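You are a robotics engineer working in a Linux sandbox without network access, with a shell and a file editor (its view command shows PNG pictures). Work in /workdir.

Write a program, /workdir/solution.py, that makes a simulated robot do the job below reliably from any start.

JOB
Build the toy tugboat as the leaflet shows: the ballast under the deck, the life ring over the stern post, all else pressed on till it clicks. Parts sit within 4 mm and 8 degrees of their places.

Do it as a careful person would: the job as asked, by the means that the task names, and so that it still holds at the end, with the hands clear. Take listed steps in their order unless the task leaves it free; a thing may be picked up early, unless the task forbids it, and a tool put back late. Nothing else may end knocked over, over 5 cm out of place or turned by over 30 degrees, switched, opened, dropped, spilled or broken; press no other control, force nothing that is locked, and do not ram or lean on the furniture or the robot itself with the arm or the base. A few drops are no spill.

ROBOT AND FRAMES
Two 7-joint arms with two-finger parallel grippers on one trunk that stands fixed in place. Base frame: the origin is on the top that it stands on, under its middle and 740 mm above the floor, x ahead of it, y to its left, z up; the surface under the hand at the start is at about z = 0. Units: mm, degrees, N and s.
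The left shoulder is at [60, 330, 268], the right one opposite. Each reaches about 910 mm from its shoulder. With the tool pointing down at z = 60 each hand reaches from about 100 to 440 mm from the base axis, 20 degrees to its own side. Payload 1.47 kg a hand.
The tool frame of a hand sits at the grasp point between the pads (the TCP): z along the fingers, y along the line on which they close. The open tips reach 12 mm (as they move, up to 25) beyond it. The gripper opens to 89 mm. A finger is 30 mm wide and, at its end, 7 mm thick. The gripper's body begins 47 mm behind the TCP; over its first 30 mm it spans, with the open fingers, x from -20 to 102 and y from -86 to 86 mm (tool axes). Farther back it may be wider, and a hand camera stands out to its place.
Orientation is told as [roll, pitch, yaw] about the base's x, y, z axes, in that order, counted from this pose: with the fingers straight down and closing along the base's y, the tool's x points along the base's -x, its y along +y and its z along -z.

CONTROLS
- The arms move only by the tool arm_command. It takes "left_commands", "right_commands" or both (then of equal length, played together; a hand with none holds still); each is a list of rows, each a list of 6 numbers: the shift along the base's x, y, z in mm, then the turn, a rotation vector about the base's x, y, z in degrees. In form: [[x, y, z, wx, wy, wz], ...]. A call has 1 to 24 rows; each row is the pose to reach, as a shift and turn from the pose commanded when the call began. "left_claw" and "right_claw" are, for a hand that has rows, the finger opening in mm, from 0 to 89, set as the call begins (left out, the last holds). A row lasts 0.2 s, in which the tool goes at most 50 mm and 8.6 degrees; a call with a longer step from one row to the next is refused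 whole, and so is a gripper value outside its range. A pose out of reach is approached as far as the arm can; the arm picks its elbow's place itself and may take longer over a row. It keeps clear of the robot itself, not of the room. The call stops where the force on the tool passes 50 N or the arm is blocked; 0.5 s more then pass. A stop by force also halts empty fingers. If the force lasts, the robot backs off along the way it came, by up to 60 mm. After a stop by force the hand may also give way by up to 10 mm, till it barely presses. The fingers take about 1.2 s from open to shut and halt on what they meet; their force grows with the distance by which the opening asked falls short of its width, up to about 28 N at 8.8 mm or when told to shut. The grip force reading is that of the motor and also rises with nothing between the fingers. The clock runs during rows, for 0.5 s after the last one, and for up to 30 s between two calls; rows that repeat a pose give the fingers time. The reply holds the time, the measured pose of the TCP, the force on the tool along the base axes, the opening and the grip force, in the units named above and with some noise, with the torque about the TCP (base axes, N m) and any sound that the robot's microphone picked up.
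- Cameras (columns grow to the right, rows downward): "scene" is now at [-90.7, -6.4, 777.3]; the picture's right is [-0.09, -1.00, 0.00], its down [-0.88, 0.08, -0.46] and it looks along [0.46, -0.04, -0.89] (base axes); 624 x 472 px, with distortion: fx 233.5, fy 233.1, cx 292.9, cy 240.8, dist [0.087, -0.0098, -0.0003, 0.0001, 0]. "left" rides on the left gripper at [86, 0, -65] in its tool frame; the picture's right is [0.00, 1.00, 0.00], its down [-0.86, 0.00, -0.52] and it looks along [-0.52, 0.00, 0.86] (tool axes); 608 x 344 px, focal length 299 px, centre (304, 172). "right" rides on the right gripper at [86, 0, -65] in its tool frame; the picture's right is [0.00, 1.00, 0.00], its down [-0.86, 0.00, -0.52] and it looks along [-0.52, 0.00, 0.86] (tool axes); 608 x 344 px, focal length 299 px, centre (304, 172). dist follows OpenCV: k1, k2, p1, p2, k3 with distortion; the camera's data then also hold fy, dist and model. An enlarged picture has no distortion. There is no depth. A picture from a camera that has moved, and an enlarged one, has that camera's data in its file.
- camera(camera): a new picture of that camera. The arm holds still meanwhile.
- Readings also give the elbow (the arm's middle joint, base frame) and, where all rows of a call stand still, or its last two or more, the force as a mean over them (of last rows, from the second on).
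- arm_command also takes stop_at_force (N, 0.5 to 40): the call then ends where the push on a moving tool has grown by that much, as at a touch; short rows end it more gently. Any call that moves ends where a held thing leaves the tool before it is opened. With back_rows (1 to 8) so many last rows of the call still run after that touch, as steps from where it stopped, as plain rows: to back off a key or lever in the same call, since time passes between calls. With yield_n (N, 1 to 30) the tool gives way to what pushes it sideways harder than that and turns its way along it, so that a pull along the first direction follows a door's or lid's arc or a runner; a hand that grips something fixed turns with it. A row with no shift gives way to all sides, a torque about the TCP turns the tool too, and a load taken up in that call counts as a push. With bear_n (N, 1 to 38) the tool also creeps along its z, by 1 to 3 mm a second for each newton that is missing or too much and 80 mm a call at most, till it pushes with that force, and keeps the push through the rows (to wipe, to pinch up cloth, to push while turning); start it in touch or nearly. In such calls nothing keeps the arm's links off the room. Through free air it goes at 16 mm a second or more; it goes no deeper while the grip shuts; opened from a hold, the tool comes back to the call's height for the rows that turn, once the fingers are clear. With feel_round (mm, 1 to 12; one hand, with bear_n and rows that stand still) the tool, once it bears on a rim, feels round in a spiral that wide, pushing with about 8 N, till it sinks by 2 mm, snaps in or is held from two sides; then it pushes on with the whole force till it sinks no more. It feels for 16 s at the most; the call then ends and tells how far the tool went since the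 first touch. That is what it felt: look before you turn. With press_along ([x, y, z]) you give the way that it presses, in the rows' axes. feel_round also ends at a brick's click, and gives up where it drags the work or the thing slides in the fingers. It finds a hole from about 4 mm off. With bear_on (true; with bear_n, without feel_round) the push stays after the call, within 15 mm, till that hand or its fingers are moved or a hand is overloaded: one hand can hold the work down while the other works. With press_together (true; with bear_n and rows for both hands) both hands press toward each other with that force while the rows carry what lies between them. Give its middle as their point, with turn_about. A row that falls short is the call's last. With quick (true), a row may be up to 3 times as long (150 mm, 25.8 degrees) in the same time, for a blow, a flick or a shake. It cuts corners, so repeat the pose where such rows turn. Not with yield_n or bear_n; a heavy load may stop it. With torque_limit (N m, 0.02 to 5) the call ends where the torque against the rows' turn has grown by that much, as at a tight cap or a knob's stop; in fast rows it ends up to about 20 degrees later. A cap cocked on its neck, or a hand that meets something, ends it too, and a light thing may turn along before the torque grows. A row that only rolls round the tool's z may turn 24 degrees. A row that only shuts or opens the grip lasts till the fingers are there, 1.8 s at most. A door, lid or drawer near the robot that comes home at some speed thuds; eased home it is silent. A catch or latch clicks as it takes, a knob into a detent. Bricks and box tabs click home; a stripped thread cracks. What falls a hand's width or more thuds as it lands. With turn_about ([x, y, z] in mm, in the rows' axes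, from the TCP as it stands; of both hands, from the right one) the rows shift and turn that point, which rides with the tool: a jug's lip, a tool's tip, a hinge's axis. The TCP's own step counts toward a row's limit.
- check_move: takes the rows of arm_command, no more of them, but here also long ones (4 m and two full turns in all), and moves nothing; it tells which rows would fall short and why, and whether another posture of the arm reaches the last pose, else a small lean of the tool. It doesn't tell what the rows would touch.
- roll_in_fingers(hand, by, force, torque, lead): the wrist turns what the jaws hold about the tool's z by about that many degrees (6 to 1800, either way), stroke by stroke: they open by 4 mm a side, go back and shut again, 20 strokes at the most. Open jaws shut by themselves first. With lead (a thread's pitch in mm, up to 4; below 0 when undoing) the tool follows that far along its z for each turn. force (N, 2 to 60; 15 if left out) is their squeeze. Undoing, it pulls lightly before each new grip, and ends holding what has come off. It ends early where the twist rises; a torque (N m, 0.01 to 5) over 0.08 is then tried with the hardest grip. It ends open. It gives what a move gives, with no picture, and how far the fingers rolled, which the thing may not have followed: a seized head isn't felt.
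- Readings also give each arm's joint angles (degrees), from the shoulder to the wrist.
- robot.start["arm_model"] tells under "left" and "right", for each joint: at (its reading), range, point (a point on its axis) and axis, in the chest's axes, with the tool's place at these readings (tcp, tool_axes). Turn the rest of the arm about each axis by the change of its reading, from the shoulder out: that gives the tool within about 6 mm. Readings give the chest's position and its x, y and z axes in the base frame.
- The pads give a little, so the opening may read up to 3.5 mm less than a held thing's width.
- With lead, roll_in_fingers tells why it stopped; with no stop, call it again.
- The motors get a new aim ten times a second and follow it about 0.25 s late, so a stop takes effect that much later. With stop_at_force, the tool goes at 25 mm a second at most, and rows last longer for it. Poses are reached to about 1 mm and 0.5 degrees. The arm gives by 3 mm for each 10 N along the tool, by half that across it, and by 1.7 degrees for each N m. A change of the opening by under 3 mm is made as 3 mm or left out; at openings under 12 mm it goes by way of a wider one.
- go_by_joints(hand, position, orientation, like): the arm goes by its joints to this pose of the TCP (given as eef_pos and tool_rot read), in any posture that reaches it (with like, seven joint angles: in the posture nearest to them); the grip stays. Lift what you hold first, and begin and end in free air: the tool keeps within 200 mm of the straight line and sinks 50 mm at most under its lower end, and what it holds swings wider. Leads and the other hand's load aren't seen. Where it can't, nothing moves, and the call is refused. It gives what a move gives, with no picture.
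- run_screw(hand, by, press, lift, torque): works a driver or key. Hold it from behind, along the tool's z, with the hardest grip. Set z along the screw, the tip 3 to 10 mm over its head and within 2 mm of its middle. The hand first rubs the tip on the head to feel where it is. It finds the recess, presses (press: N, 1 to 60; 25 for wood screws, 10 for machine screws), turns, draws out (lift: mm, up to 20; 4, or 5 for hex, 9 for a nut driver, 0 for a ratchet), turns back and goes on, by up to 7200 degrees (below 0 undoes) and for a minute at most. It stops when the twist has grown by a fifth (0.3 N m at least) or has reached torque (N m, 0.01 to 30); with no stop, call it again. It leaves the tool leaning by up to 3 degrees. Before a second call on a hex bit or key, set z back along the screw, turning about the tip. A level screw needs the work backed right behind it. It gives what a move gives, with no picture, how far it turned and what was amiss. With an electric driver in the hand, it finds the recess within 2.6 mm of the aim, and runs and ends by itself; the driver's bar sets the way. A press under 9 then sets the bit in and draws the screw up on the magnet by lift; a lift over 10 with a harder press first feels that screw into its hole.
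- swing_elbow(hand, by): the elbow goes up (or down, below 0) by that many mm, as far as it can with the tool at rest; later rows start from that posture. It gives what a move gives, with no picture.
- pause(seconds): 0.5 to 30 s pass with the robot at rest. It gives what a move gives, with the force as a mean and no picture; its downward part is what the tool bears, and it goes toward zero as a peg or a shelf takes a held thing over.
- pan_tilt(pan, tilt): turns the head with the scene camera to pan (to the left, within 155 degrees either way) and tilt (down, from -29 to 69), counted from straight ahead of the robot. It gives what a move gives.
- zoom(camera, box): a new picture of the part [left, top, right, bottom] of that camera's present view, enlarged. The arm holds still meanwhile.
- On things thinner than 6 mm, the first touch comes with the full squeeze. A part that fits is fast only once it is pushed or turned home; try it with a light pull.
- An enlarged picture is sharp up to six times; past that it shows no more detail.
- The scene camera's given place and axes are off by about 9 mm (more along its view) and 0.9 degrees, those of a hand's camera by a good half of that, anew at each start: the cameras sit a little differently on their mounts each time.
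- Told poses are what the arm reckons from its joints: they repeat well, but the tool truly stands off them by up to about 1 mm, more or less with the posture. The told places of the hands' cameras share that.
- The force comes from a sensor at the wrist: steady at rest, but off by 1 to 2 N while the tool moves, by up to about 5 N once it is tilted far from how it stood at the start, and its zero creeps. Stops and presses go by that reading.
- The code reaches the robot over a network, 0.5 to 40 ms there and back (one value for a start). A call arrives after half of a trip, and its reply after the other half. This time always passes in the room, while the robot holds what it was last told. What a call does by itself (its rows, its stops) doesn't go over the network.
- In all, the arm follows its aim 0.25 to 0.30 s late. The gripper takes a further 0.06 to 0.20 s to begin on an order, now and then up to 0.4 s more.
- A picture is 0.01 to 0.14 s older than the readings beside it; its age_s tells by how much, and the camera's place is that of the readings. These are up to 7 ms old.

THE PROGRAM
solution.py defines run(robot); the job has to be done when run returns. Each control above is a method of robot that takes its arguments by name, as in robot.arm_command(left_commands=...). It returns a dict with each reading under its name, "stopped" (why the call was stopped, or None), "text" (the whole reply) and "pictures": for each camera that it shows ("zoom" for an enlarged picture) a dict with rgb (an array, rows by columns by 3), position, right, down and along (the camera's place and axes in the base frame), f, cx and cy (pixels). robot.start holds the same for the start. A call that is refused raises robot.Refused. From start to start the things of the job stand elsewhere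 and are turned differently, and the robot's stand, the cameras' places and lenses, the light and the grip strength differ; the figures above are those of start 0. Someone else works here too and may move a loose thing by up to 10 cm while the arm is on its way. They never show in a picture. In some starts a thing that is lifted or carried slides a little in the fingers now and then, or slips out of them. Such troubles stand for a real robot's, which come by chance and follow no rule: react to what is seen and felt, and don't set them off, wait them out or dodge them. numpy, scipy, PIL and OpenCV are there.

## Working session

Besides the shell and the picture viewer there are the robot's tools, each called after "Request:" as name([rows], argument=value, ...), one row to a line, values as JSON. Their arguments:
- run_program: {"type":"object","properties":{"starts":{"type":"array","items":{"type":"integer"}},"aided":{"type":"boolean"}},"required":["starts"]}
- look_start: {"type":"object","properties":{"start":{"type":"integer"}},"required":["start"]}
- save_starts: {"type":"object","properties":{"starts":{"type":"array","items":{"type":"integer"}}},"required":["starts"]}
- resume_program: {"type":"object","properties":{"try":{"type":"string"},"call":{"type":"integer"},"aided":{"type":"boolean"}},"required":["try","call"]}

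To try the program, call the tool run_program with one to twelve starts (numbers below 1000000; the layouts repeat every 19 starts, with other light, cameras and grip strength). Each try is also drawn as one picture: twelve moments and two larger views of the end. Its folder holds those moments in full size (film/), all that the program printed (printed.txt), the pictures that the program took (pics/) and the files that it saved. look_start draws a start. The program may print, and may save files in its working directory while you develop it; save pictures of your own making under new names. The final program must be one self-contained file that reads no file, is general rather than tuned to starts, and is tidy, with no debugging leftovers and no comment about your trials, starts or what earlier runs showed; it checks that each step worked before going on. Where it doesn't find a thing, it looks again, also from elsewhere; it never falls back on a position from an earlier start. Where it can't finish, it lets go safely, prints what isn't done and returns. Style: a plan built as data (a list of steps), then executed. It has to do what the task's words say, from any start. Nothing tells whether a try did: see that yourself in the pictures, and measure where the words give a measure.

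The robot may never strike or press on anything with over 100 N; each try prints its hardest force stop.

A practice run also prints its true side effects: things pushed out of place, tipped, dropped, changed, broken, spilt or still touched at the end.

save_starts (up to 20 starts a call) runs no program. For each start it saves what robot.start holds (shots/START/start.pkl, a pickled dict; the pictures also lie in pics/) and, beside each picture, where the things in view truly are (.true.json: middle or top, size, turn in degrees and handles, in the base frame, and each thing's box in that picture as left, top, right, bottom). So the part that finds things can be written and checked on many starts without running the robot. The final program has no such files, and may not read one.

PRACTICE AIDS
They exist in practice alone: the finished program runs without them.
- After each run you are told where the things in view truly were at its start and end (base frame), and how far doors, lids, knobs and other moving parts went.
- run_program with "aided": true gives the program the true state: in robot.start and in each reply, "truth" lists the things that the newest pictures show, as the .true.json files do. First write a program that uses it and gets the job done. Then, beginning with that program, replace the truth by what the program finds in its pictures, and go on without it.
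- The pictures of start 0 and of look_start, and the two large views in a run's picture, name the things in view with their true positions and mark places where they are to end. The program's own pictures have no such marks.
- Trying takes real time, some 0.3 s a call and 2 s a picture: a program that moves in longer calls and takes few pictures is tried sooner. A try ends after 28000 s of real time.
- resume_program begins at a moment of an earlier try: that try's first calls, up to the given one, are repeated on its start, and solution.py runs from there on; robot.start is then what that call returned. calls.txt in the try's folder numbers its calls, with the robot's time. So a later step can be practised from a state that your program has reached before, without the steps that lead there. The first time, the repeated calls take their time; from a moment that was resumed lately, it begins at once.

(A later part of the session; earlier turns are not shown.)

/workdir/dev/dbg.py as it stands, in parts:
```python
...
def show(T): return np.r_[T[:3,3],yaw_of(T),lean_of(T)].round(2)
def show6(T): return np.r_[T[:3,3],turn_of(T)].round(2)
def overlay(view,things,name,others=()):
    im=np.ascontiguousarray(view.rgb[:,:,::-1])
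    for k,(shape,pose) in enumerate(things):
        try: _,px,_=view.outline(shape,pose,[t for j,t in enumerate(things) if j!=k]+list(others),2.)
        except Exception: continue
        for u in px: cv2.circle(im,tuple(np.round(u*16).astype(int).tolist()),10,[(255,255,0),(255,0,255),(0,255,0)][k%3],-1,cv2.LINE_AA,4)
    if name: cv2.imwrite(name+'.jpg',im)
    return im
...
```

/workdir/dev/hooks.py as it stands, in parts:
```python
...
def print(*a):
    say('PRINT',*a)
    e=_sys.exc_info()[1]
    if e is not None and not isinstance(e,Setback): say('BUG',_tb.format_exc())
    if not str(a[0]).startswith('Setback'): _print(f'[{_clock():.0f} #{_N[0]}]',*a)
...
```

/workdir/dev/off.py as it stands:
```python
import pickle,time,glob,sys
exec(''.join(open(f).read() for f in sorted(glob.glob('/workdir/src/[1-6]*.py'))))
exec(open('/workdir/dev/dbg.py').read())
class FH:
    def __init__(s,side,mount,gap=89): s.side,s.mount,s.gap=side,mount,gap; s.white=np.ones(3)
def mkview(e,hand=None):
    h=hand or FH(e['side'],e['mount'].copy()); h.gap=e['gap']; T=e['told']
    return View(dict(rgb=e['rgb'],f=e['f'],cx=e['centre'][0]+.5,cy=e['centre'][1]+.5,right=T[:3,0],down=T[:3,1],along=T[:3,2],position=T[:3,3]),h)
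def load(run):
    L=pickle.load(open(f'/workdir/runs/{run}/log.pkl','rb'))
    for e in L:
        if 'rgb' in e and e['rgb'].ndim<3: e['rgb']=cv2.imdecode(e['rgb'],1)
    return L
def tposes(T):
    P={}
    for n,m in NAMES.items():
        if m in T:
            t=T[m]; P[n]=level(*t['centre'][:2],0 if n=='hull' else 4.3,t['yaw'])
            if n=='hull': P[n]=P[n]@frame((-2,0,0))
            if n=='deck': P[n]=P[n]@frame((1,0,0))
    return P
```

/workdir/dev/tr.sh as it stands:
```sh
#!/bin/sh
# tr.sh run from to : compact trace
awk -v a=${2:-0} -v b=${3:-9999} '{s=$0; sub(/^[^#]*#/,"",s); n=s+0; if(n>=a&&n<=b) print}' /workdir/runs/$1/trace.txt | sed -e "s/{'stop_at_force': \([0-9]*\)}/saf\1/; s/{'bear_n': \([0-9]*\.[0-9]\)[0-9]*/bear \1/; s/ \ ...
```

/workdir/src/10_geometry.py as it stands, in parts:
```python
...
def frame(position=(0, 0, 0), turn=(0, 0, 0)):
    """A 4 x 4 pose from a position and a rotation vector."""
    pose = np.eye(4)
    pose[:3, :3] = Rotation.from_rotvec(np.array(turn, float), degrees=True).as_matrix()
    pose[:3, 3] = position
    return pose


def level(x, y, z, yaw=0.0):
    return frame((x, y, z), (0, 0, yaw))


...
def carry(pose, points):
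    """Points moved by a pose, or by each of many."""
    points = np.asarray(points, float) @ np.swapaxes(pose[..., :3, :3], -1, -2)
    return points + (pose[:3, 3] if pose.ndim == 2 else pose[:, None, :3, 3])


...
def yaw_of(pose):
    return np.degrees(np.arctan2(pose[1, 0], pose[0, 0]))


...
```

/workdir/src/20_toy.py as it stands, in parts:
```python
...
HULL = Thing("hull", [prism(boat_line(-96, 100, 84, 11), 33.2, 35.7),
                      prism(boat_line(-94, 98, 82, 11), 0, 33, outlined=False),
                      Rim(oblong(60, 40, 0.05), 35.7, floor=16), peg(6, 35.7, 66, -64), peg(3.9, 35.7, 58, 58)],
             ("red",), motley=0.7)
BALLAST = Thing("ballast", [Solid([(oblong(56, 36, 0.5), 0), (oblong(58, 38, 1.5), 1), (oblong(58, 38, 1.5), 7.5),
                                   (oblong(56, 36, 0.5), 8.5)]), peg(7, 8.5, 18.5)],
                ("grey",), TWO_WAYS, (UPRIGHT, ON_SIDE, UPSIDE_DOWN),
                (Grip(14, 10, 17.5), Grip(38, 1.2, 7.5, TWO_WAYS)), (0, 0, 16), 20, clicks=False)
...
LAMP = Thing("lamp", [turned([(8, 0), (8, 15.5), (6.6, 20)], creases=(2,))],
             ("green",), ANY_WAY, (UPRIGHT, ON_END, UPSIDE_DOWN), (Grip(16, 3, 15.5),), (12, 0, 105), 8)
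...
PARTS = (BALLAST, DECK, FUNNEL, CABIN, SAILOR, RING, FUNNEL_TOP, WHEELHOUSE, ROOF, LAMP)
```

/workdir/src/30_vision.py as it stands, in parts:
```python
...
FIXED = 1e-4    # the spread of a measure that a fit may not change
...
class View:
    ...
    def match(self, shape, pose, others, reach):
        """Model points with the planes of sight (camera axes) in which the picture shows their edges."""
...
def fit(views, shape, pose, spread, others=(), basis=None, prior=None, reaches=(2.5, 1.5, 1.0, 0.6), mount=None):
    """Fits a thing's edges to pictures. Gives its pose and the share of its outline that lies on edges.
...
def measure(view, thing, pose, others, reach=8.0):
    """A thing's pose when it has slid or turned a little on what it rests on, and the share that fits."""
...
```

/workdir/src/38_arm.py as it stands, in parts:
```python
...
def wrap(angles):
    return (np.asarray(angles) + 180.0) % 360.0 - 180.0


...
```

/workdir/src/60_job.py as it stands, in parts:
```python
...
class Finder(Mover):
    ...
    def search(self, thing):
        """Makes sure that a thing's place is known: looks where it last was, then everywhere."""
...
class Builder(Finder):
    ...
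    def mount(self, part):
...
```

View /tmp/m.png

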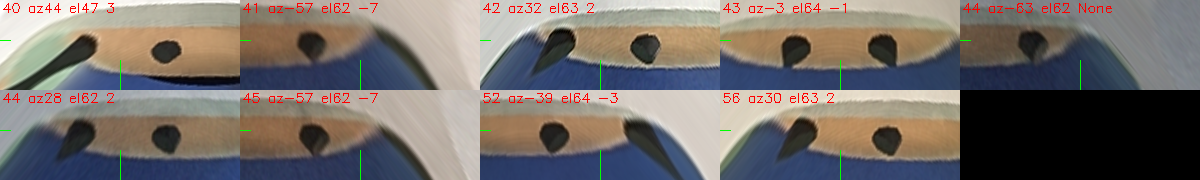

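```bash
cd /workdir && dev/tr.sh 018_start56 0 110 | grep " at left" | cut -c1-90; python3 - <<'E'
import glob,re,numpy as np
for f in sorted(glob.glob('/workdir/runs/018*/trace.txt')):
    J=[(int(n),s,np.array(a.split(),float),np.array(b.split(),float)) for n,s,a,b in re.findall(r'#(\d+)\]\s+at (\w+) \[(.*?)\] \[(.*?)\]',open(f).read())]
    print(f[-18:-10],len(J),[(n,s[0],int(b[0]),int(b[1]),int(b[2])) for n,s,a,b in J if abs(b[2])>65 or abs(b[1])>70][:7])
E
```

```text
[14.6 #7] at left [380 80 350 -0 0 -0.] [-50 -21 -24 116 -8 84 8.]
[17.0 #9] at left [270 30 400 -0 -25 0.] [-29 -60 -0 141 -1 74 1.]
[20.2 #12] at left [469 -5 401 -0 -25 -0.] [-12 -21 14 118 7 58 -5.]
[23.0 #15] at left [330 -55 400 0 -25 0.] [18 -53 20 135 26 73 -23.]
[25.2 #18] at left [250 -15 400 -0 -25 -0.] [-2 -65 7 141 11 79 -12.]
[29.1 #21] at left [380 80 351 0 0 0.] [-41 -23 -31 116 -12 84 11.]
[73.2 #51] at left [480 -68 169 -104 -0 -0.] [48 6 20 120 -3 54 -102.]
[76.5 #54] at left [476 -77 168 -4 0 -0.] [56 6 21 121 -2 54 -3.]
[78.3 #57] at left [476 -56 168 4 -0 0.] [45 5 11 121 -2 54 5.]
[81.5 #60] at left [481 -66 169 104 -0 0.] [54 6 13 120 -2 54 105.]
[91.2 #63] at left [379 80 350 0 0 0.] [25 -70 -50 110 -53 117 52.]
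[142.3 #97] at left [292 -23 87 -69 0 0.] [97 -72 -75 157 -69 79 -18.]
[157.2 #108] at left [479 -68 111 68 0 0.] [175 -59 -92 119 -63 74 110.]
_start38 44 [(35, 'r', -21, -80, 62)]
_start39 0 []
_start40 50 [(164, 'l', 0, -11, 69), (182, 'l', -3, -14, 72), (219, 'l', -19, 4, 80), (249, 'l', -14, -17, 85), (332, 'l', -88, -66, 134), (343, 'l', -54, 6, 124), (363, 'l', -155, 70, 130)]
_start41 52 [(34, 'r', -24, -79, 61), (134, 'r', -21, -34, 68)]
_start42 50 [(34, 'r', -13, -79, 58), (134, 'r', -9, -24, 70)]
_start43 50 [(33, 'r', -53, -45, 98), (36, 'r', -68, -29, 111), (39, 'r', -51, -25, 117), (42, 'r', -72, -20, 131), (46, 'r', -156, 68, 129)]
_start44 52 []
_start45 57 [(360, 'r', -26, -75, 2), (371, 'r', -26, -75, 2), (382, 'r', -27, -76, 2), (393, 'r', -26, -75, 2)]
_start52 53 [(34, 'r', -15, -81, 58), (305, 'l', -82, -66, 124), (318, 'l', -58, 2, 133), (336, 'l', -53, 4, 128), (347, 'l', -153, 71, 131)]
_start54 0 []
_start55 30 [(60, 'l', -11, -77, 50)]
_start56 68 [(97, 'l', 97, -72, -75), (108, 'l', 175, -59, -92), (118, 'l', 101, -90, -71), (127, 'l', 95, -66, -74), (139, 'l', 175, -67, -88), (158, 'l', 41, -85, -40), (171, 'l', 93, -76, -42)]
```

```bash
cd /workdir && cat > /tmp/t.py <<'E'
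exec(open('/workdir/dev/off.py').read())
L=load('018_start45'); e=[e for e in L if e['tag']=='locate lamp'][0]; v=mkview(e)
p,q=measure(v,LAMP,level(251,-412,4.2),[]); print(show(p),q)
a=overlay(v,[(LAMP.shape,p)],None); b=overlay(v,[(LAMP.shape,e['things'][0][1])],None)
L=load('018_start38'); e=[e for e in L if e['tag']=='held ballast' or e['tag']=='locate ballast']
c=overlay(mkview(e[0]),[(BALLAST.shape,e[0]['things'][0][1])],None)
d=cv2.imread('runs/018_start38/073_held_ballast.jpg')
cv2.imwrite('/tmp/m.png',np.vstack([np.hstack([a,b]),np.hstack([c,d])]))
E
python3 /tmp/t.py; grep -h calibrate runs/018*/trace.txt | cut -c13-200 | sed 's/  */ /g'
```

```text
[ 251.31 -412.38    4.2    -0.      0.  ] 0.9054054054054054
 calibrate right [208.38 -56.75 0. -85.15 0. ] 0.97 [ 0.18 -1.01 7.33 0.03 -0.42 -0.27] ([209.0, -58.0, 33.0], -85.0, 0)
 calibrate left [209.85 -56.7 -0. -84.99 0. ] 0.87 [ 0.24 -4.99 9.75 0.33 -0.27 -0.61] ([209.0, -58.0, 33.0], -85.0, 0)
 calibrate right [190.69 -61.42 -0. 7.58 0. ] 0.96 [ 0.84 -0.89 6.78 0.25 0.37 -0.36] ([194.0, -60.0, 33.0], 8.0, 0)
 calibrate left [191.34 -60.02 -0. 7.46 0. ] 0.95 [ 1.02 0.94 0.82 0.24 -0.3 -0.21] ([194.0, -60.0, 33.0], 8.0, 0)
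 calibrate right [229.28 -82.47 0. 96.29 0. ] 0.94 [-4.94 -3.49 2.42 -0.38 0.22 -0.02] ([229.0, -81.0, 33.0], 96.0, 0)
 calibrate left [228.32 -84.04 0. 96.37 0. ] 0.98 [ 3.31 -2.83 1.76 0.06 0.04 -0.24] ([229.0, -81.0, 33.0], 96.0, 0)
 calibrate right [196.85 -96.34 -0. -83.39 0. ] 0.95 [ 1.24 -0.95 12.21 0.32 -0.1 -0.07] ([196.0, -100.0, 33.0], -83.0, 0)
 calibrate left [195.27 -97.43 0. -83.27 0. ] 0.96 [-2.77 -1.18 1.92 -0.07 0.31 0.13] ([196.0, -100.0, 33.0], -83.0, 0)
 calibrate right [307.09 138.5 -0. 116.22 0. ] 0.86 [ 0.54 1.26 -8.45 0.29 0.14 0.63] ([305.0, 139.0, 33.0], 116.0, 0)
 calibrate left [305.49 136.9 -0. 116.16 0. ] 0.98 [ 1.46 2.87 -1.82 0.1 -0.18 0.19] ([305.0, 139.0, 33.0], 116.0, 0)
 calibrate right [231.43 -74.52 -0. 122.58 0. ] 0.97 [-2.06 -1.77 5.7 0.21 0.47 0.52] ([231.0, -72.0, 33.0], 122.0, 0)
 calibrate left [231.88 -73.15 0. 122.47 0. ] 0.95 [ 2.97 -1.46 -1.63 -0.53 -0.11 0.72] ([231.0, -72.0, 33.0], 122.0, 0)
 calibrate right [ 269.83 -94.35 -0. -172.66 0. ] 0.97 [-0.78 0.97 -2.07 -0.03 -0.09 -0.33] ([267.0, -94.0, 33.0], -173.0, 0)
 calibrate left [ 268.7 -94.79 -0. -172.75 0. ] 0.94 [ 1.68 0.74 -13.1 -0.65 -0.13 0.03] ([267.0, -94.0, 33.0], -173.0, 0)
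 calibrate right [ 184.64 -84.39 -0. -168.37 0. ] 0.95 [-2.54 -1.34 3.62 0.13 0.12 -0.28] ([183.0, -85.0, 33.0], -168.0, 0)
 calibrate left [ 185.87 -85.29 0. -168.45 0. ] 0.97 [ 2.24 3.93 0.92 -0.48 -0.25 -0.02] ([183.0, -85.0, 33.0], -168.0, 0)
 calibrate right [ 204.83 152.47 0. -152.29 0. ] 0.97 [-3.22 -2.08 -5.14 -0.07 0.06 -0.21] ([202.0, 153.0, 33.0], -152.0, 0)
 calibrate left [ 204.14 154.55 -0. -152.13 0. ] 0.97 [-2.66 -1.26 0.35 -0.28 -0.35 0.19] ([202.0, 153.0, 33.0], -152.0, 0)
 calibrate right [ 249.52 -114.13 -0. -0.48 0. ] 0.91 [-4.56 -0.66 -2.39 -0.11 0.01 0.15] ([251.0, -114.0, 33.0], 0.0, 0)
 calibrate left [ 247.61 -113.39 -0. -0.58 0. ] 0.95 [ 1.53 -1.77 -11.87 -0.47 -0.63 -0.17] ([251.0, -114.0, 33.0], 0.0, 0)
```

View /tmp/m.png

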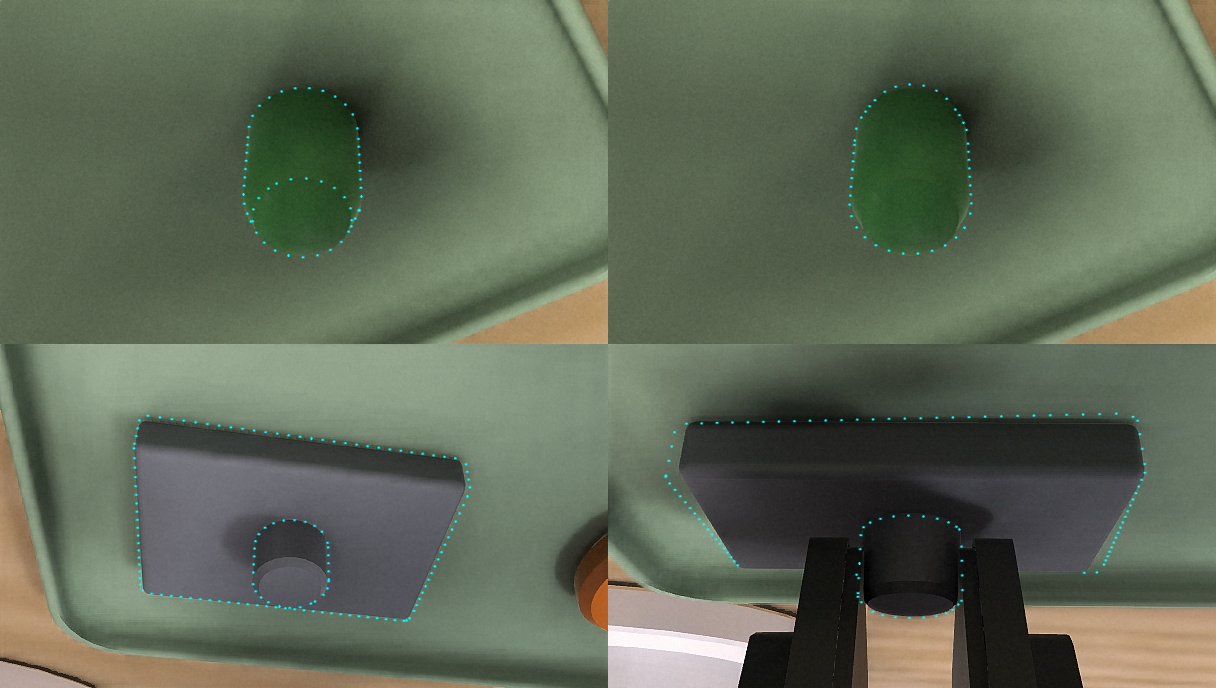

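```bash
cd /workdir && cat > /tmp/t.py <<'E'
exec(open('/workdir/dev/off.py').read())
L=load('018_start38'); C=[e for e in L if e['tag']=='cal' and e['side']=='left']
h=FH('left',C[0]['mount'].copy()); V=[mkview(e,h) for e in C]
p=level(209.85,-56.7,0,-84.99)
I=[overlay(v,[(HULL.shape,p)],None) for v in V]
cv2.imwrite('/tmp/m.png',np.vstack([np.hstack(I[:2]),np.hstack(I[2:])]))
for z in (-15,-10,-5,0,5,10,15):
    h.mount=frame((0,0,z))
    q,s=fit(V,HULL.shape,level(209,-56,0,-85),[8,8,FIXED,FIXED,FIXED,5],reaches=(16,12,8,5,3,2,1.2,.8,.6),mount=[4,4,4,.6,.6,.6]); print(z,show(q),round(s,2),show6(h.mount))
    q,s=fit(V,HULL.shape,q,[8,8,FIXED,FIXED,FIXED,5],reaches=(3,2,2,1.2,.8,.6),mount=[4,4,4,.6,.6,.6]); print('  ',show(q),round(s,2),show6(h.mount))
E
python3 /tmp/t.py
```

```text
-15 [209.85 -56.7   -0.   -84.99   0.  ] 0.87 [ 0.24 -5.    9.75  0.32 -0.27 -0.61]
   [209.85 -56.7   -0.   -84.99   0.  ] 0.87 [ 0.24 -5.    9.75  0.32 -0.27 -0.61]
-10 [209.85 -56.7   -0.   -84.99   0.  ] 0.87 [ 0.24 -4.99  9.75  0.33 -0.27 -0.61]
   [209.85 -56.7   -0.   -84.99   0.  ] 0.87 [ 0.24 -5.    9.75  0.32 -0.27 -0.61]
-5 [209.85 -56.7   -0.   -84.99   0.  ] 0.87 [ 0.24 -5.    9.75  0.32 -0.27 -0.61]
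   [209.85 -56.7   -0.   -84.99   0.  ] 0.87 [ 0.24 -5.    9.75  0.32 -0.27 -0.61]
0 [209.85 -56.7   -0.   -84.99   0.  ] 0.87 [ 0.24 -5.    9.75  0.32 -0.27 -0.61]
   [209.85 -56.7   -0.   -84.99   0.  ] 0.87 [ 0.24 -5.    9.75  0.32 -0.27 -0.61]
5 [209.85 -56.7   -0.   -84.99   0.  ] 0.87 [ 0.24 -5.    9.75  0.32 -0.27 -0.61]
   [209.85 -56.7   -0.   -84.99   0.  ] 0.87 [ 0.24 -5.    9.75  0.32 -0.27 -0.61]
10 [209.85 -56.7   -0.   -84.99   0.  ] 0.87 [ 0.24 -4.99  9.75  0.33 -0.27 -0.61]
   [209.85 -56.7   -0.   -84.99   0.  ] 0.87 [ 0.24 -5.    9.75  0.32 -0.27 -0.61]
15 [209.85 -56.7   -0.   -84.99   0.  ] 0.87 [ 0.24 -4.99  9.75  0.33 -0.27 -0.61]
   [209.85 -56.7   -0.   -84.99   0.  ] 0.87 [ 0.24 -5.    9.75  0.32 -0.27 -0.61]
```

View /tmp/m.png

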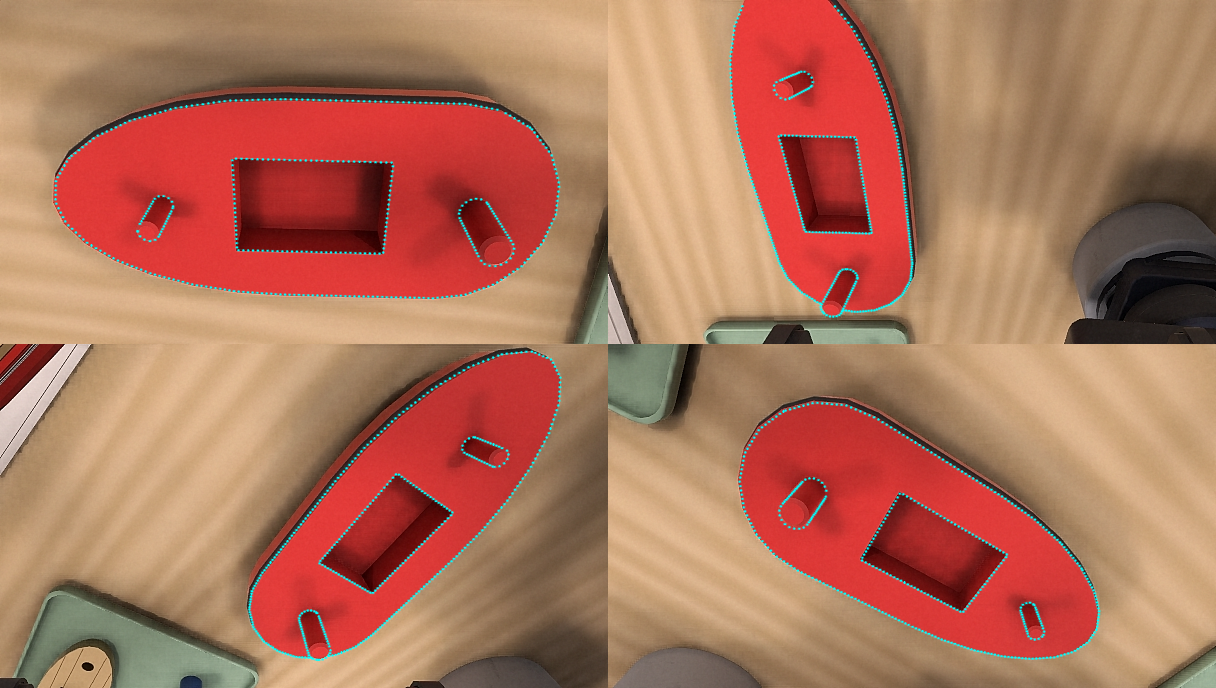

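```bash
cd /workdir && cat > /tmp/t.py <<'E'
exec(open('/workdir/dev/off.py').read())
def rms(V,p):
    E=[]
    for v in V:
        pts,pl,w=v.match(HULL.shape,p,(),1.5); c=v.pose; E.append((((carry(p,pts)-c[:3,3])*(pl@c[:3,:3].T)).sum(1))[w>.5])
    return np.mean(np.minimum(np.abs(np.concatenate(E)),1))
import re
for run,side in (('38','left'),('43','right'),('56','right'),('45','left'),('41','left')):
    L=load('018_start'+run); C=[e for e in L if e['tag']=='cal' and e['side']==side]
    x=np.array(re.search(f'calibrate {side} \\[(.*?)\\]',open(f'runs/018_start{run}/trace.txt').read()).group(1).split(),float)
    o=''
    for k in (.96,.97,.98,.99,1,1.01,1.02,1.03,1.04):
        h=FH(side,C[0]['mount'].copy()); V=[mkview(e,h) for e in C]
        for v in V: v.f*=k
        q,s=fit(V,HULL.shape,level(*x[:4]),[8,8,FIXED,FIXED,FIXED,5],reaches=(8,5,3,2,1.2,.8,.6),mount=[14,14,14,.6,.6,.6]); o+=f' {k}:{s:.2f}/{rms(V,q):.3f}/{h.mount[2,3]:.0f}'
    print(run,side,o)
E
python3 /tmp/t.py; cat runs/018_start38/pics/000_left.json runs/018_start41/pics/000_left.json | tr -d ' \n'
```

```text
38 left  0.96:0.87/0.209/18 0.97:0.88/0.200/16 0.98:0.89/0.197/14 0.99:0.89/0.193/12 1:0.87/0.198/10 1.01:0.84/0.211/8 1.02:0.83/0.225/6 1.03:0.81/0.236/4 1.04:0.79/0.254/2
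43 right  0.96:0.80/0.253/1 0.97:0.81/0.240/-2 0.98:0.83/0.230/-4 0.99:0.85/0.235/-6 1:0.86/0.233/-8 1.01:0.86/0.232/-11 1.02:0.85/0.235/-13 1.03:0.85/0.244/-15 1.04:0.83/0.257/-17
56 right  0.96:0.89/0.204/6 0.97:0.89/0.190/4 0.98:0.90/0.181/2 0.99:0.91/0.180/-0 1:0.91/0.179/-2 1.01:0.91/0.197/-5 1.02:0.89/0.207/-7 1.03:0.86/0.229/-9 1.04:0.85/0.243/-11
45 left  0.96:0.90/0.204/-4 0.97:0.92/0.182/-6 0.98:0.93/0.162/-9 0.99:0.93/0.151/-11 1:0.94/0.153/-13 1.01:0.94/0.165/-15 1.02:0.94/0.182/-18 1.03:0.91/0.201/-20 1.04:0.87/0.223/-22
41 left  0.96:0.93/0.170/10 0.97:0.94/0.145/8 0.98:0.96/0.132/6 0.99:0.97/0.116/4 1:0.98/0.110/2 1.01:0.97/0.116/-0 1.02:0.96/0.133/-2 1.03:0.94/0.154/-5 1.04:0.91/0.173/-7
{"position":[434.5,-14.5,345.6],"right":[0.0001,1.0,-0.0014],"down":[0.8554,0.0006,0.5179],"along":[0.5179,-0.0012,-0.8554],"f":298.6,"cx":304.0,"cy":172.0,"age_s":0.102}{"position":[367.1,-90.8,325.5],"right":[-0.0007,1.0,-0.0015],"down":[0.856,0.0013,0.517],"along":[0.517,-0.0009,-0.856],"f":298.6,"cx":304.0,"cy":172.0,"age_s":0.034}
```

```bash
cd /workdir && cat > /tmp/t.py <<'E'
exec(open('/workdir/dev/off.py').read())
import re
PN={p.name:p for p in PARTS}
for run in ('38','43','41'):
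    L=load('018_start'+run)
    for side in ('left','right'):
        C=[e for e in L if e['tag']=='cal' and e['side']==side]
        x=np.array(re.search(f'calibrate {side} \\[(.*?)\\]',open(f'runs/018_start{run}/trace.txt').read()).group(1).split(),float); p=level(*x[:4])
        print(run,side,end=' ')
        for e in C:
            q,s=fit([mkview(e)],HULL.shape,p,[5,5,5,FIXED,FIXED,5]); print((q-p)[:3,3].round(1),round(wrap(yaw_of(q)-yaw_of(p)),2),round(s,2),end=' | ')
        print('\n    z free:',end=' ')
        for e in L:
            if e['side']==side and e['tag'].startswith(('locate','held')) and e['tag'].endswith(('ballast','deck','cabin','roof','wheelhouse')):
                t=PN[e['things'][0][0]]; p=e['things'][0][1]; q,s=fit([mkview(e)],t.shape,p,[9,9,9,FIXED,FIXED,5],reaches=(4,2.5,1.5,1,.6)); 
                if s>.7: print(e['tag'][0]+t.name[:3],round(q[2,3]-4.2,1),round(s,2),end=', ')
        print()
E
python3 /tmp/t.py
```

```text
38 left [-0.2 -0.3  0.9] 0.06 1.0 | [-0.  -0.1 -0. ] 0.09 0.98 | [-0.1 -0.  -0.1] -0.04 0.97 | [0.2 0.8 0.4] -0.17 0.99 | 
    z free: lbal -1.6 0.99, hbal -1.4 0.89, ldec 0.3 0.97, 
38 right [0.  0.1 0. ] 0.03 0.96 | [-0. -0. -0.] -0.09 0.98 | [ 0.1 -0.2 -0.1] 0.02 0.97 | [ 0.  -0.  -0.2] 0.04 0.99 | 
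    z free: 
43 left [ 0.   0.1 -0.2] 0.0 0.99 | [ 0.  -0.1  0.1] -0.04 0.96 | [-0.  -0.1 -0.1] 0.08 0.99 | [-0.1 -0.  -0.2] -0.04 0.97 | 
    z free: lbal -2.0 0.99, hbal -1.4 0.92, ldec -0.5 0.96, hdec -0.4 0.97, lcab -1.0 0.98, hcab 24.9 1.0, lcab -1.2 1.0, hcab -0.9 1.0, lwhe -1.7 1.0, hwhe -1.8 0.95, lroo -0.7 0.99, hroo -0.6 0.99, 
43 right [-0.3  0.4  0.7] 0.08 0.99 | [ 0.2 -0.   0.1] 0.01 0.99 | [-0.1  0.3  0.2] 0.04 0.96 | [ 0.3 -0.4 -0.3] 0.04 0.94 | 
    z free: 
41 left [ 0.1  0.1 -0.2] 0.13 0.99 | [ 0.1  0.1 -0.2] -0.02 0.99 | [-0. -0. -0.] 0.02 0.97 | [0.1 0.1 0.3] -0.1 0.98 | 
    z free: lbal -0.8 0.96, hbal -1.4 0.96, ldec 0.1 0.92, hdec 0.1 0.99, 
41 right [-0.   0.1 -0.1] 0.04 0.96 | [ 0.1 -0.   0.1] -0.07 0.9 | [ 0.1 -0.2 -0. ] -0.03 0.94 | [ 0.   0.1 -0.1] 0.09 0.98 | 
    z free: lcab -0.7 0.96, hcab 25.1 1.0, lcab -1.0 0.95, lcab -0.6 0.94, hcab -0.7 0.97, lwhe -1.1 0.95, hwhe -1.1 0.92, lroo -0.5 0.98, hroo -0.3 0.99, 
```

```bash
cd /workdir && dev/tr.sh 018_start44 385 408 | grep -v " at " | cut -c1-150; dev/tr.sh 018_start42 292 325 | grep -v " at " | cut -c1-150
```

```text
[505.5 #390] held lamp [189.36 -429.5 -0] [0.99, 0.99] gap 16.0
[510.4 #393] insert lamp [313 58 136 4 21 -0.] [22 -10 36 135 4 75 -8.]
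[510.4 #394] slip lamp [-0 -0 -0.07 -0 0 0] 0.97
[510.4 #395] hull [230.83 -72.02 123.06] [0.98] ([230, -69, 33], 123, 0)
[512.5 #398] slip lamp [-0 -0 -0.06 0 0 -0] 1.0
[512.5 #398] hull [230.97 -71.97 123.26] [0.96] ([230, -69, 33], 123, 0)
[512.5 #398] offset lamp [0.1 0.3 18]
[517.7 #400] right saf3 stop [224 -63.2 138.3] F [0.2 -0.6 1.4] gap 16.0
[517.7 #401] slip lamp [0 0 0.02 -0 0 0] 0.97
[517.7 #401] hull [230.68 -72.46 123.44] [0.92] ([230, -69, 33], 123, 0)
[517.7 #401] offset lamp [0.5 0.3 1.7]
[519.6 #402] right {'bear_n': 19} [225 -61.8 138] F [-2.7 -4 18.9] gap 16.0
[521.0 #403] right {'bear_n': 25} [225.4 -61.3 137.6] F [-3.6 -4.9 23.7] gap 16.0
[522.4 #404] right {'bear_n': 30} [225.4 -60.6 134.3] F [-4.5 -5.4 28.7] gap 16.0 ['heard: snap, pop']
[523.8 #405] right {'bear_n': 3} [224.3 -62.4 134.2] F [0.2 -0.2 3.5] gap 16.0 ['heard: snap']
[526.4 #407] MOUNTED lamp
[392.7 #292] held wheelhouse [276.58 -349.63 94.63] [0.85, 0.8] gap 34.0
[395.8 #295] insert wheelhouse [262 58 104 39 0 -0.] [36 -41 23 162 17 58 -54.]
[395.8 #296] slip wheelhouse [-0 0 -0.67 0 0 0] 0.89
[395.8 #297] hull [197.07 -96.39 -83.56] [0.94] ([197, -100, 33], -83, 0)
[398.6 #300] slip wheelhouse [-0 0 -0.08 0 0 0] 0.9
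[398.6 #300] hull [197.47 -96.47 -83.55] [0.95] ([197, -100, 33], -83, 0)
[398.6 #300] offset wheelhouse [-0.4 -0.2 15.4]
[403.7 #302] right saf3 stop [199.2 -108.1 105.9] F [-0.1 -0.4 0.2] gap 34.0
[403.7 #303] slip wheelhouse [0 -0 0.07 0 -0 0] 0.99
[403.7 #303] hull [197.59 -96.67 -83.37] [0.89] ([197, -100, 33], -83, 0)
[403.7 #303] offset wheelhouse [0.2 0.3 1.2]
[405.8 #304] right {'bear_n': 18} [200.1 -106 105.7] F [-2.9 -5.3 18.5] gap 34.0
[407.1 #305] right {'bear_n': 24} [200.3 -105.7 105.6] F [-3.3 -7.1 23.6] gap 34.0
[408.5 #306] right {'bear_n': 29} [200.6 -105.5 105.5] F [-6.4 -7.4 30.5] gap 34.0
[409.9 #307] right {'bear_n': 2} [199.6 -107.8 105.7] F [-0.1 1.4 2.1] gap 34.0
[412.8 #310] hull [198.32 -95.79 -83.27] [0.97] ([198, -99, 33], -83, 0)
[412.8 #310] seat wheelhouse [1.12 -0.44 0 0 -0 -179.85] 0.86 ([199, -109, 88], -83, 0)
[412.8 #310] top press wheelhouse
[415.9 #314] hull [198.43 -95.76 -83.19] [0.93] ([198, -99, 33], -83, 0)
[415.9 #314] seat wheelhouse [0.96 -0.59 0 -0 0 179.82] 0.91 ([199, -109, 88], -83, 0)
[419.8 #316] right saf3 stop [199 -107.4 127.9] F [0.1 -0.3 0.4] gap 0.0
[421.2 #317] right {'bear_n': 20} [200.3 -105.7 127.5] F [-2.5 -6.1 19.9] gap 0.0
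[422.6 #318] right {'bear_n': 29} [200.5 -105 127.2] F [-2.9 -7.6 28] gap 0.0
[423.9 #319] right {'bear_n': 38} [201.9 -102.6 126.3] F [-3.5 -8.4 36.1] gap 0.0 ['heard: snap']
[425.3 #320] right {'bear_n': 2} [199.2 -106.9 126.6] F [-0.2 1.3 2.3] gap 0.0
[426.4 #322] hull [198.05 -95.26 -83.14] [0.94] ([198, -98, 33], -83, 0)
[426.4 #322] seat wheelhouse [0.04 -0.1 0 -0 0 179.91] 0.88 ([199, -108, 86], -83, 0)
[426.4 #322] MOUNTED wheelhouse
[426.4 #324] == roof right [240 -22 30 112 0 0.] w 40 top 176.0
```

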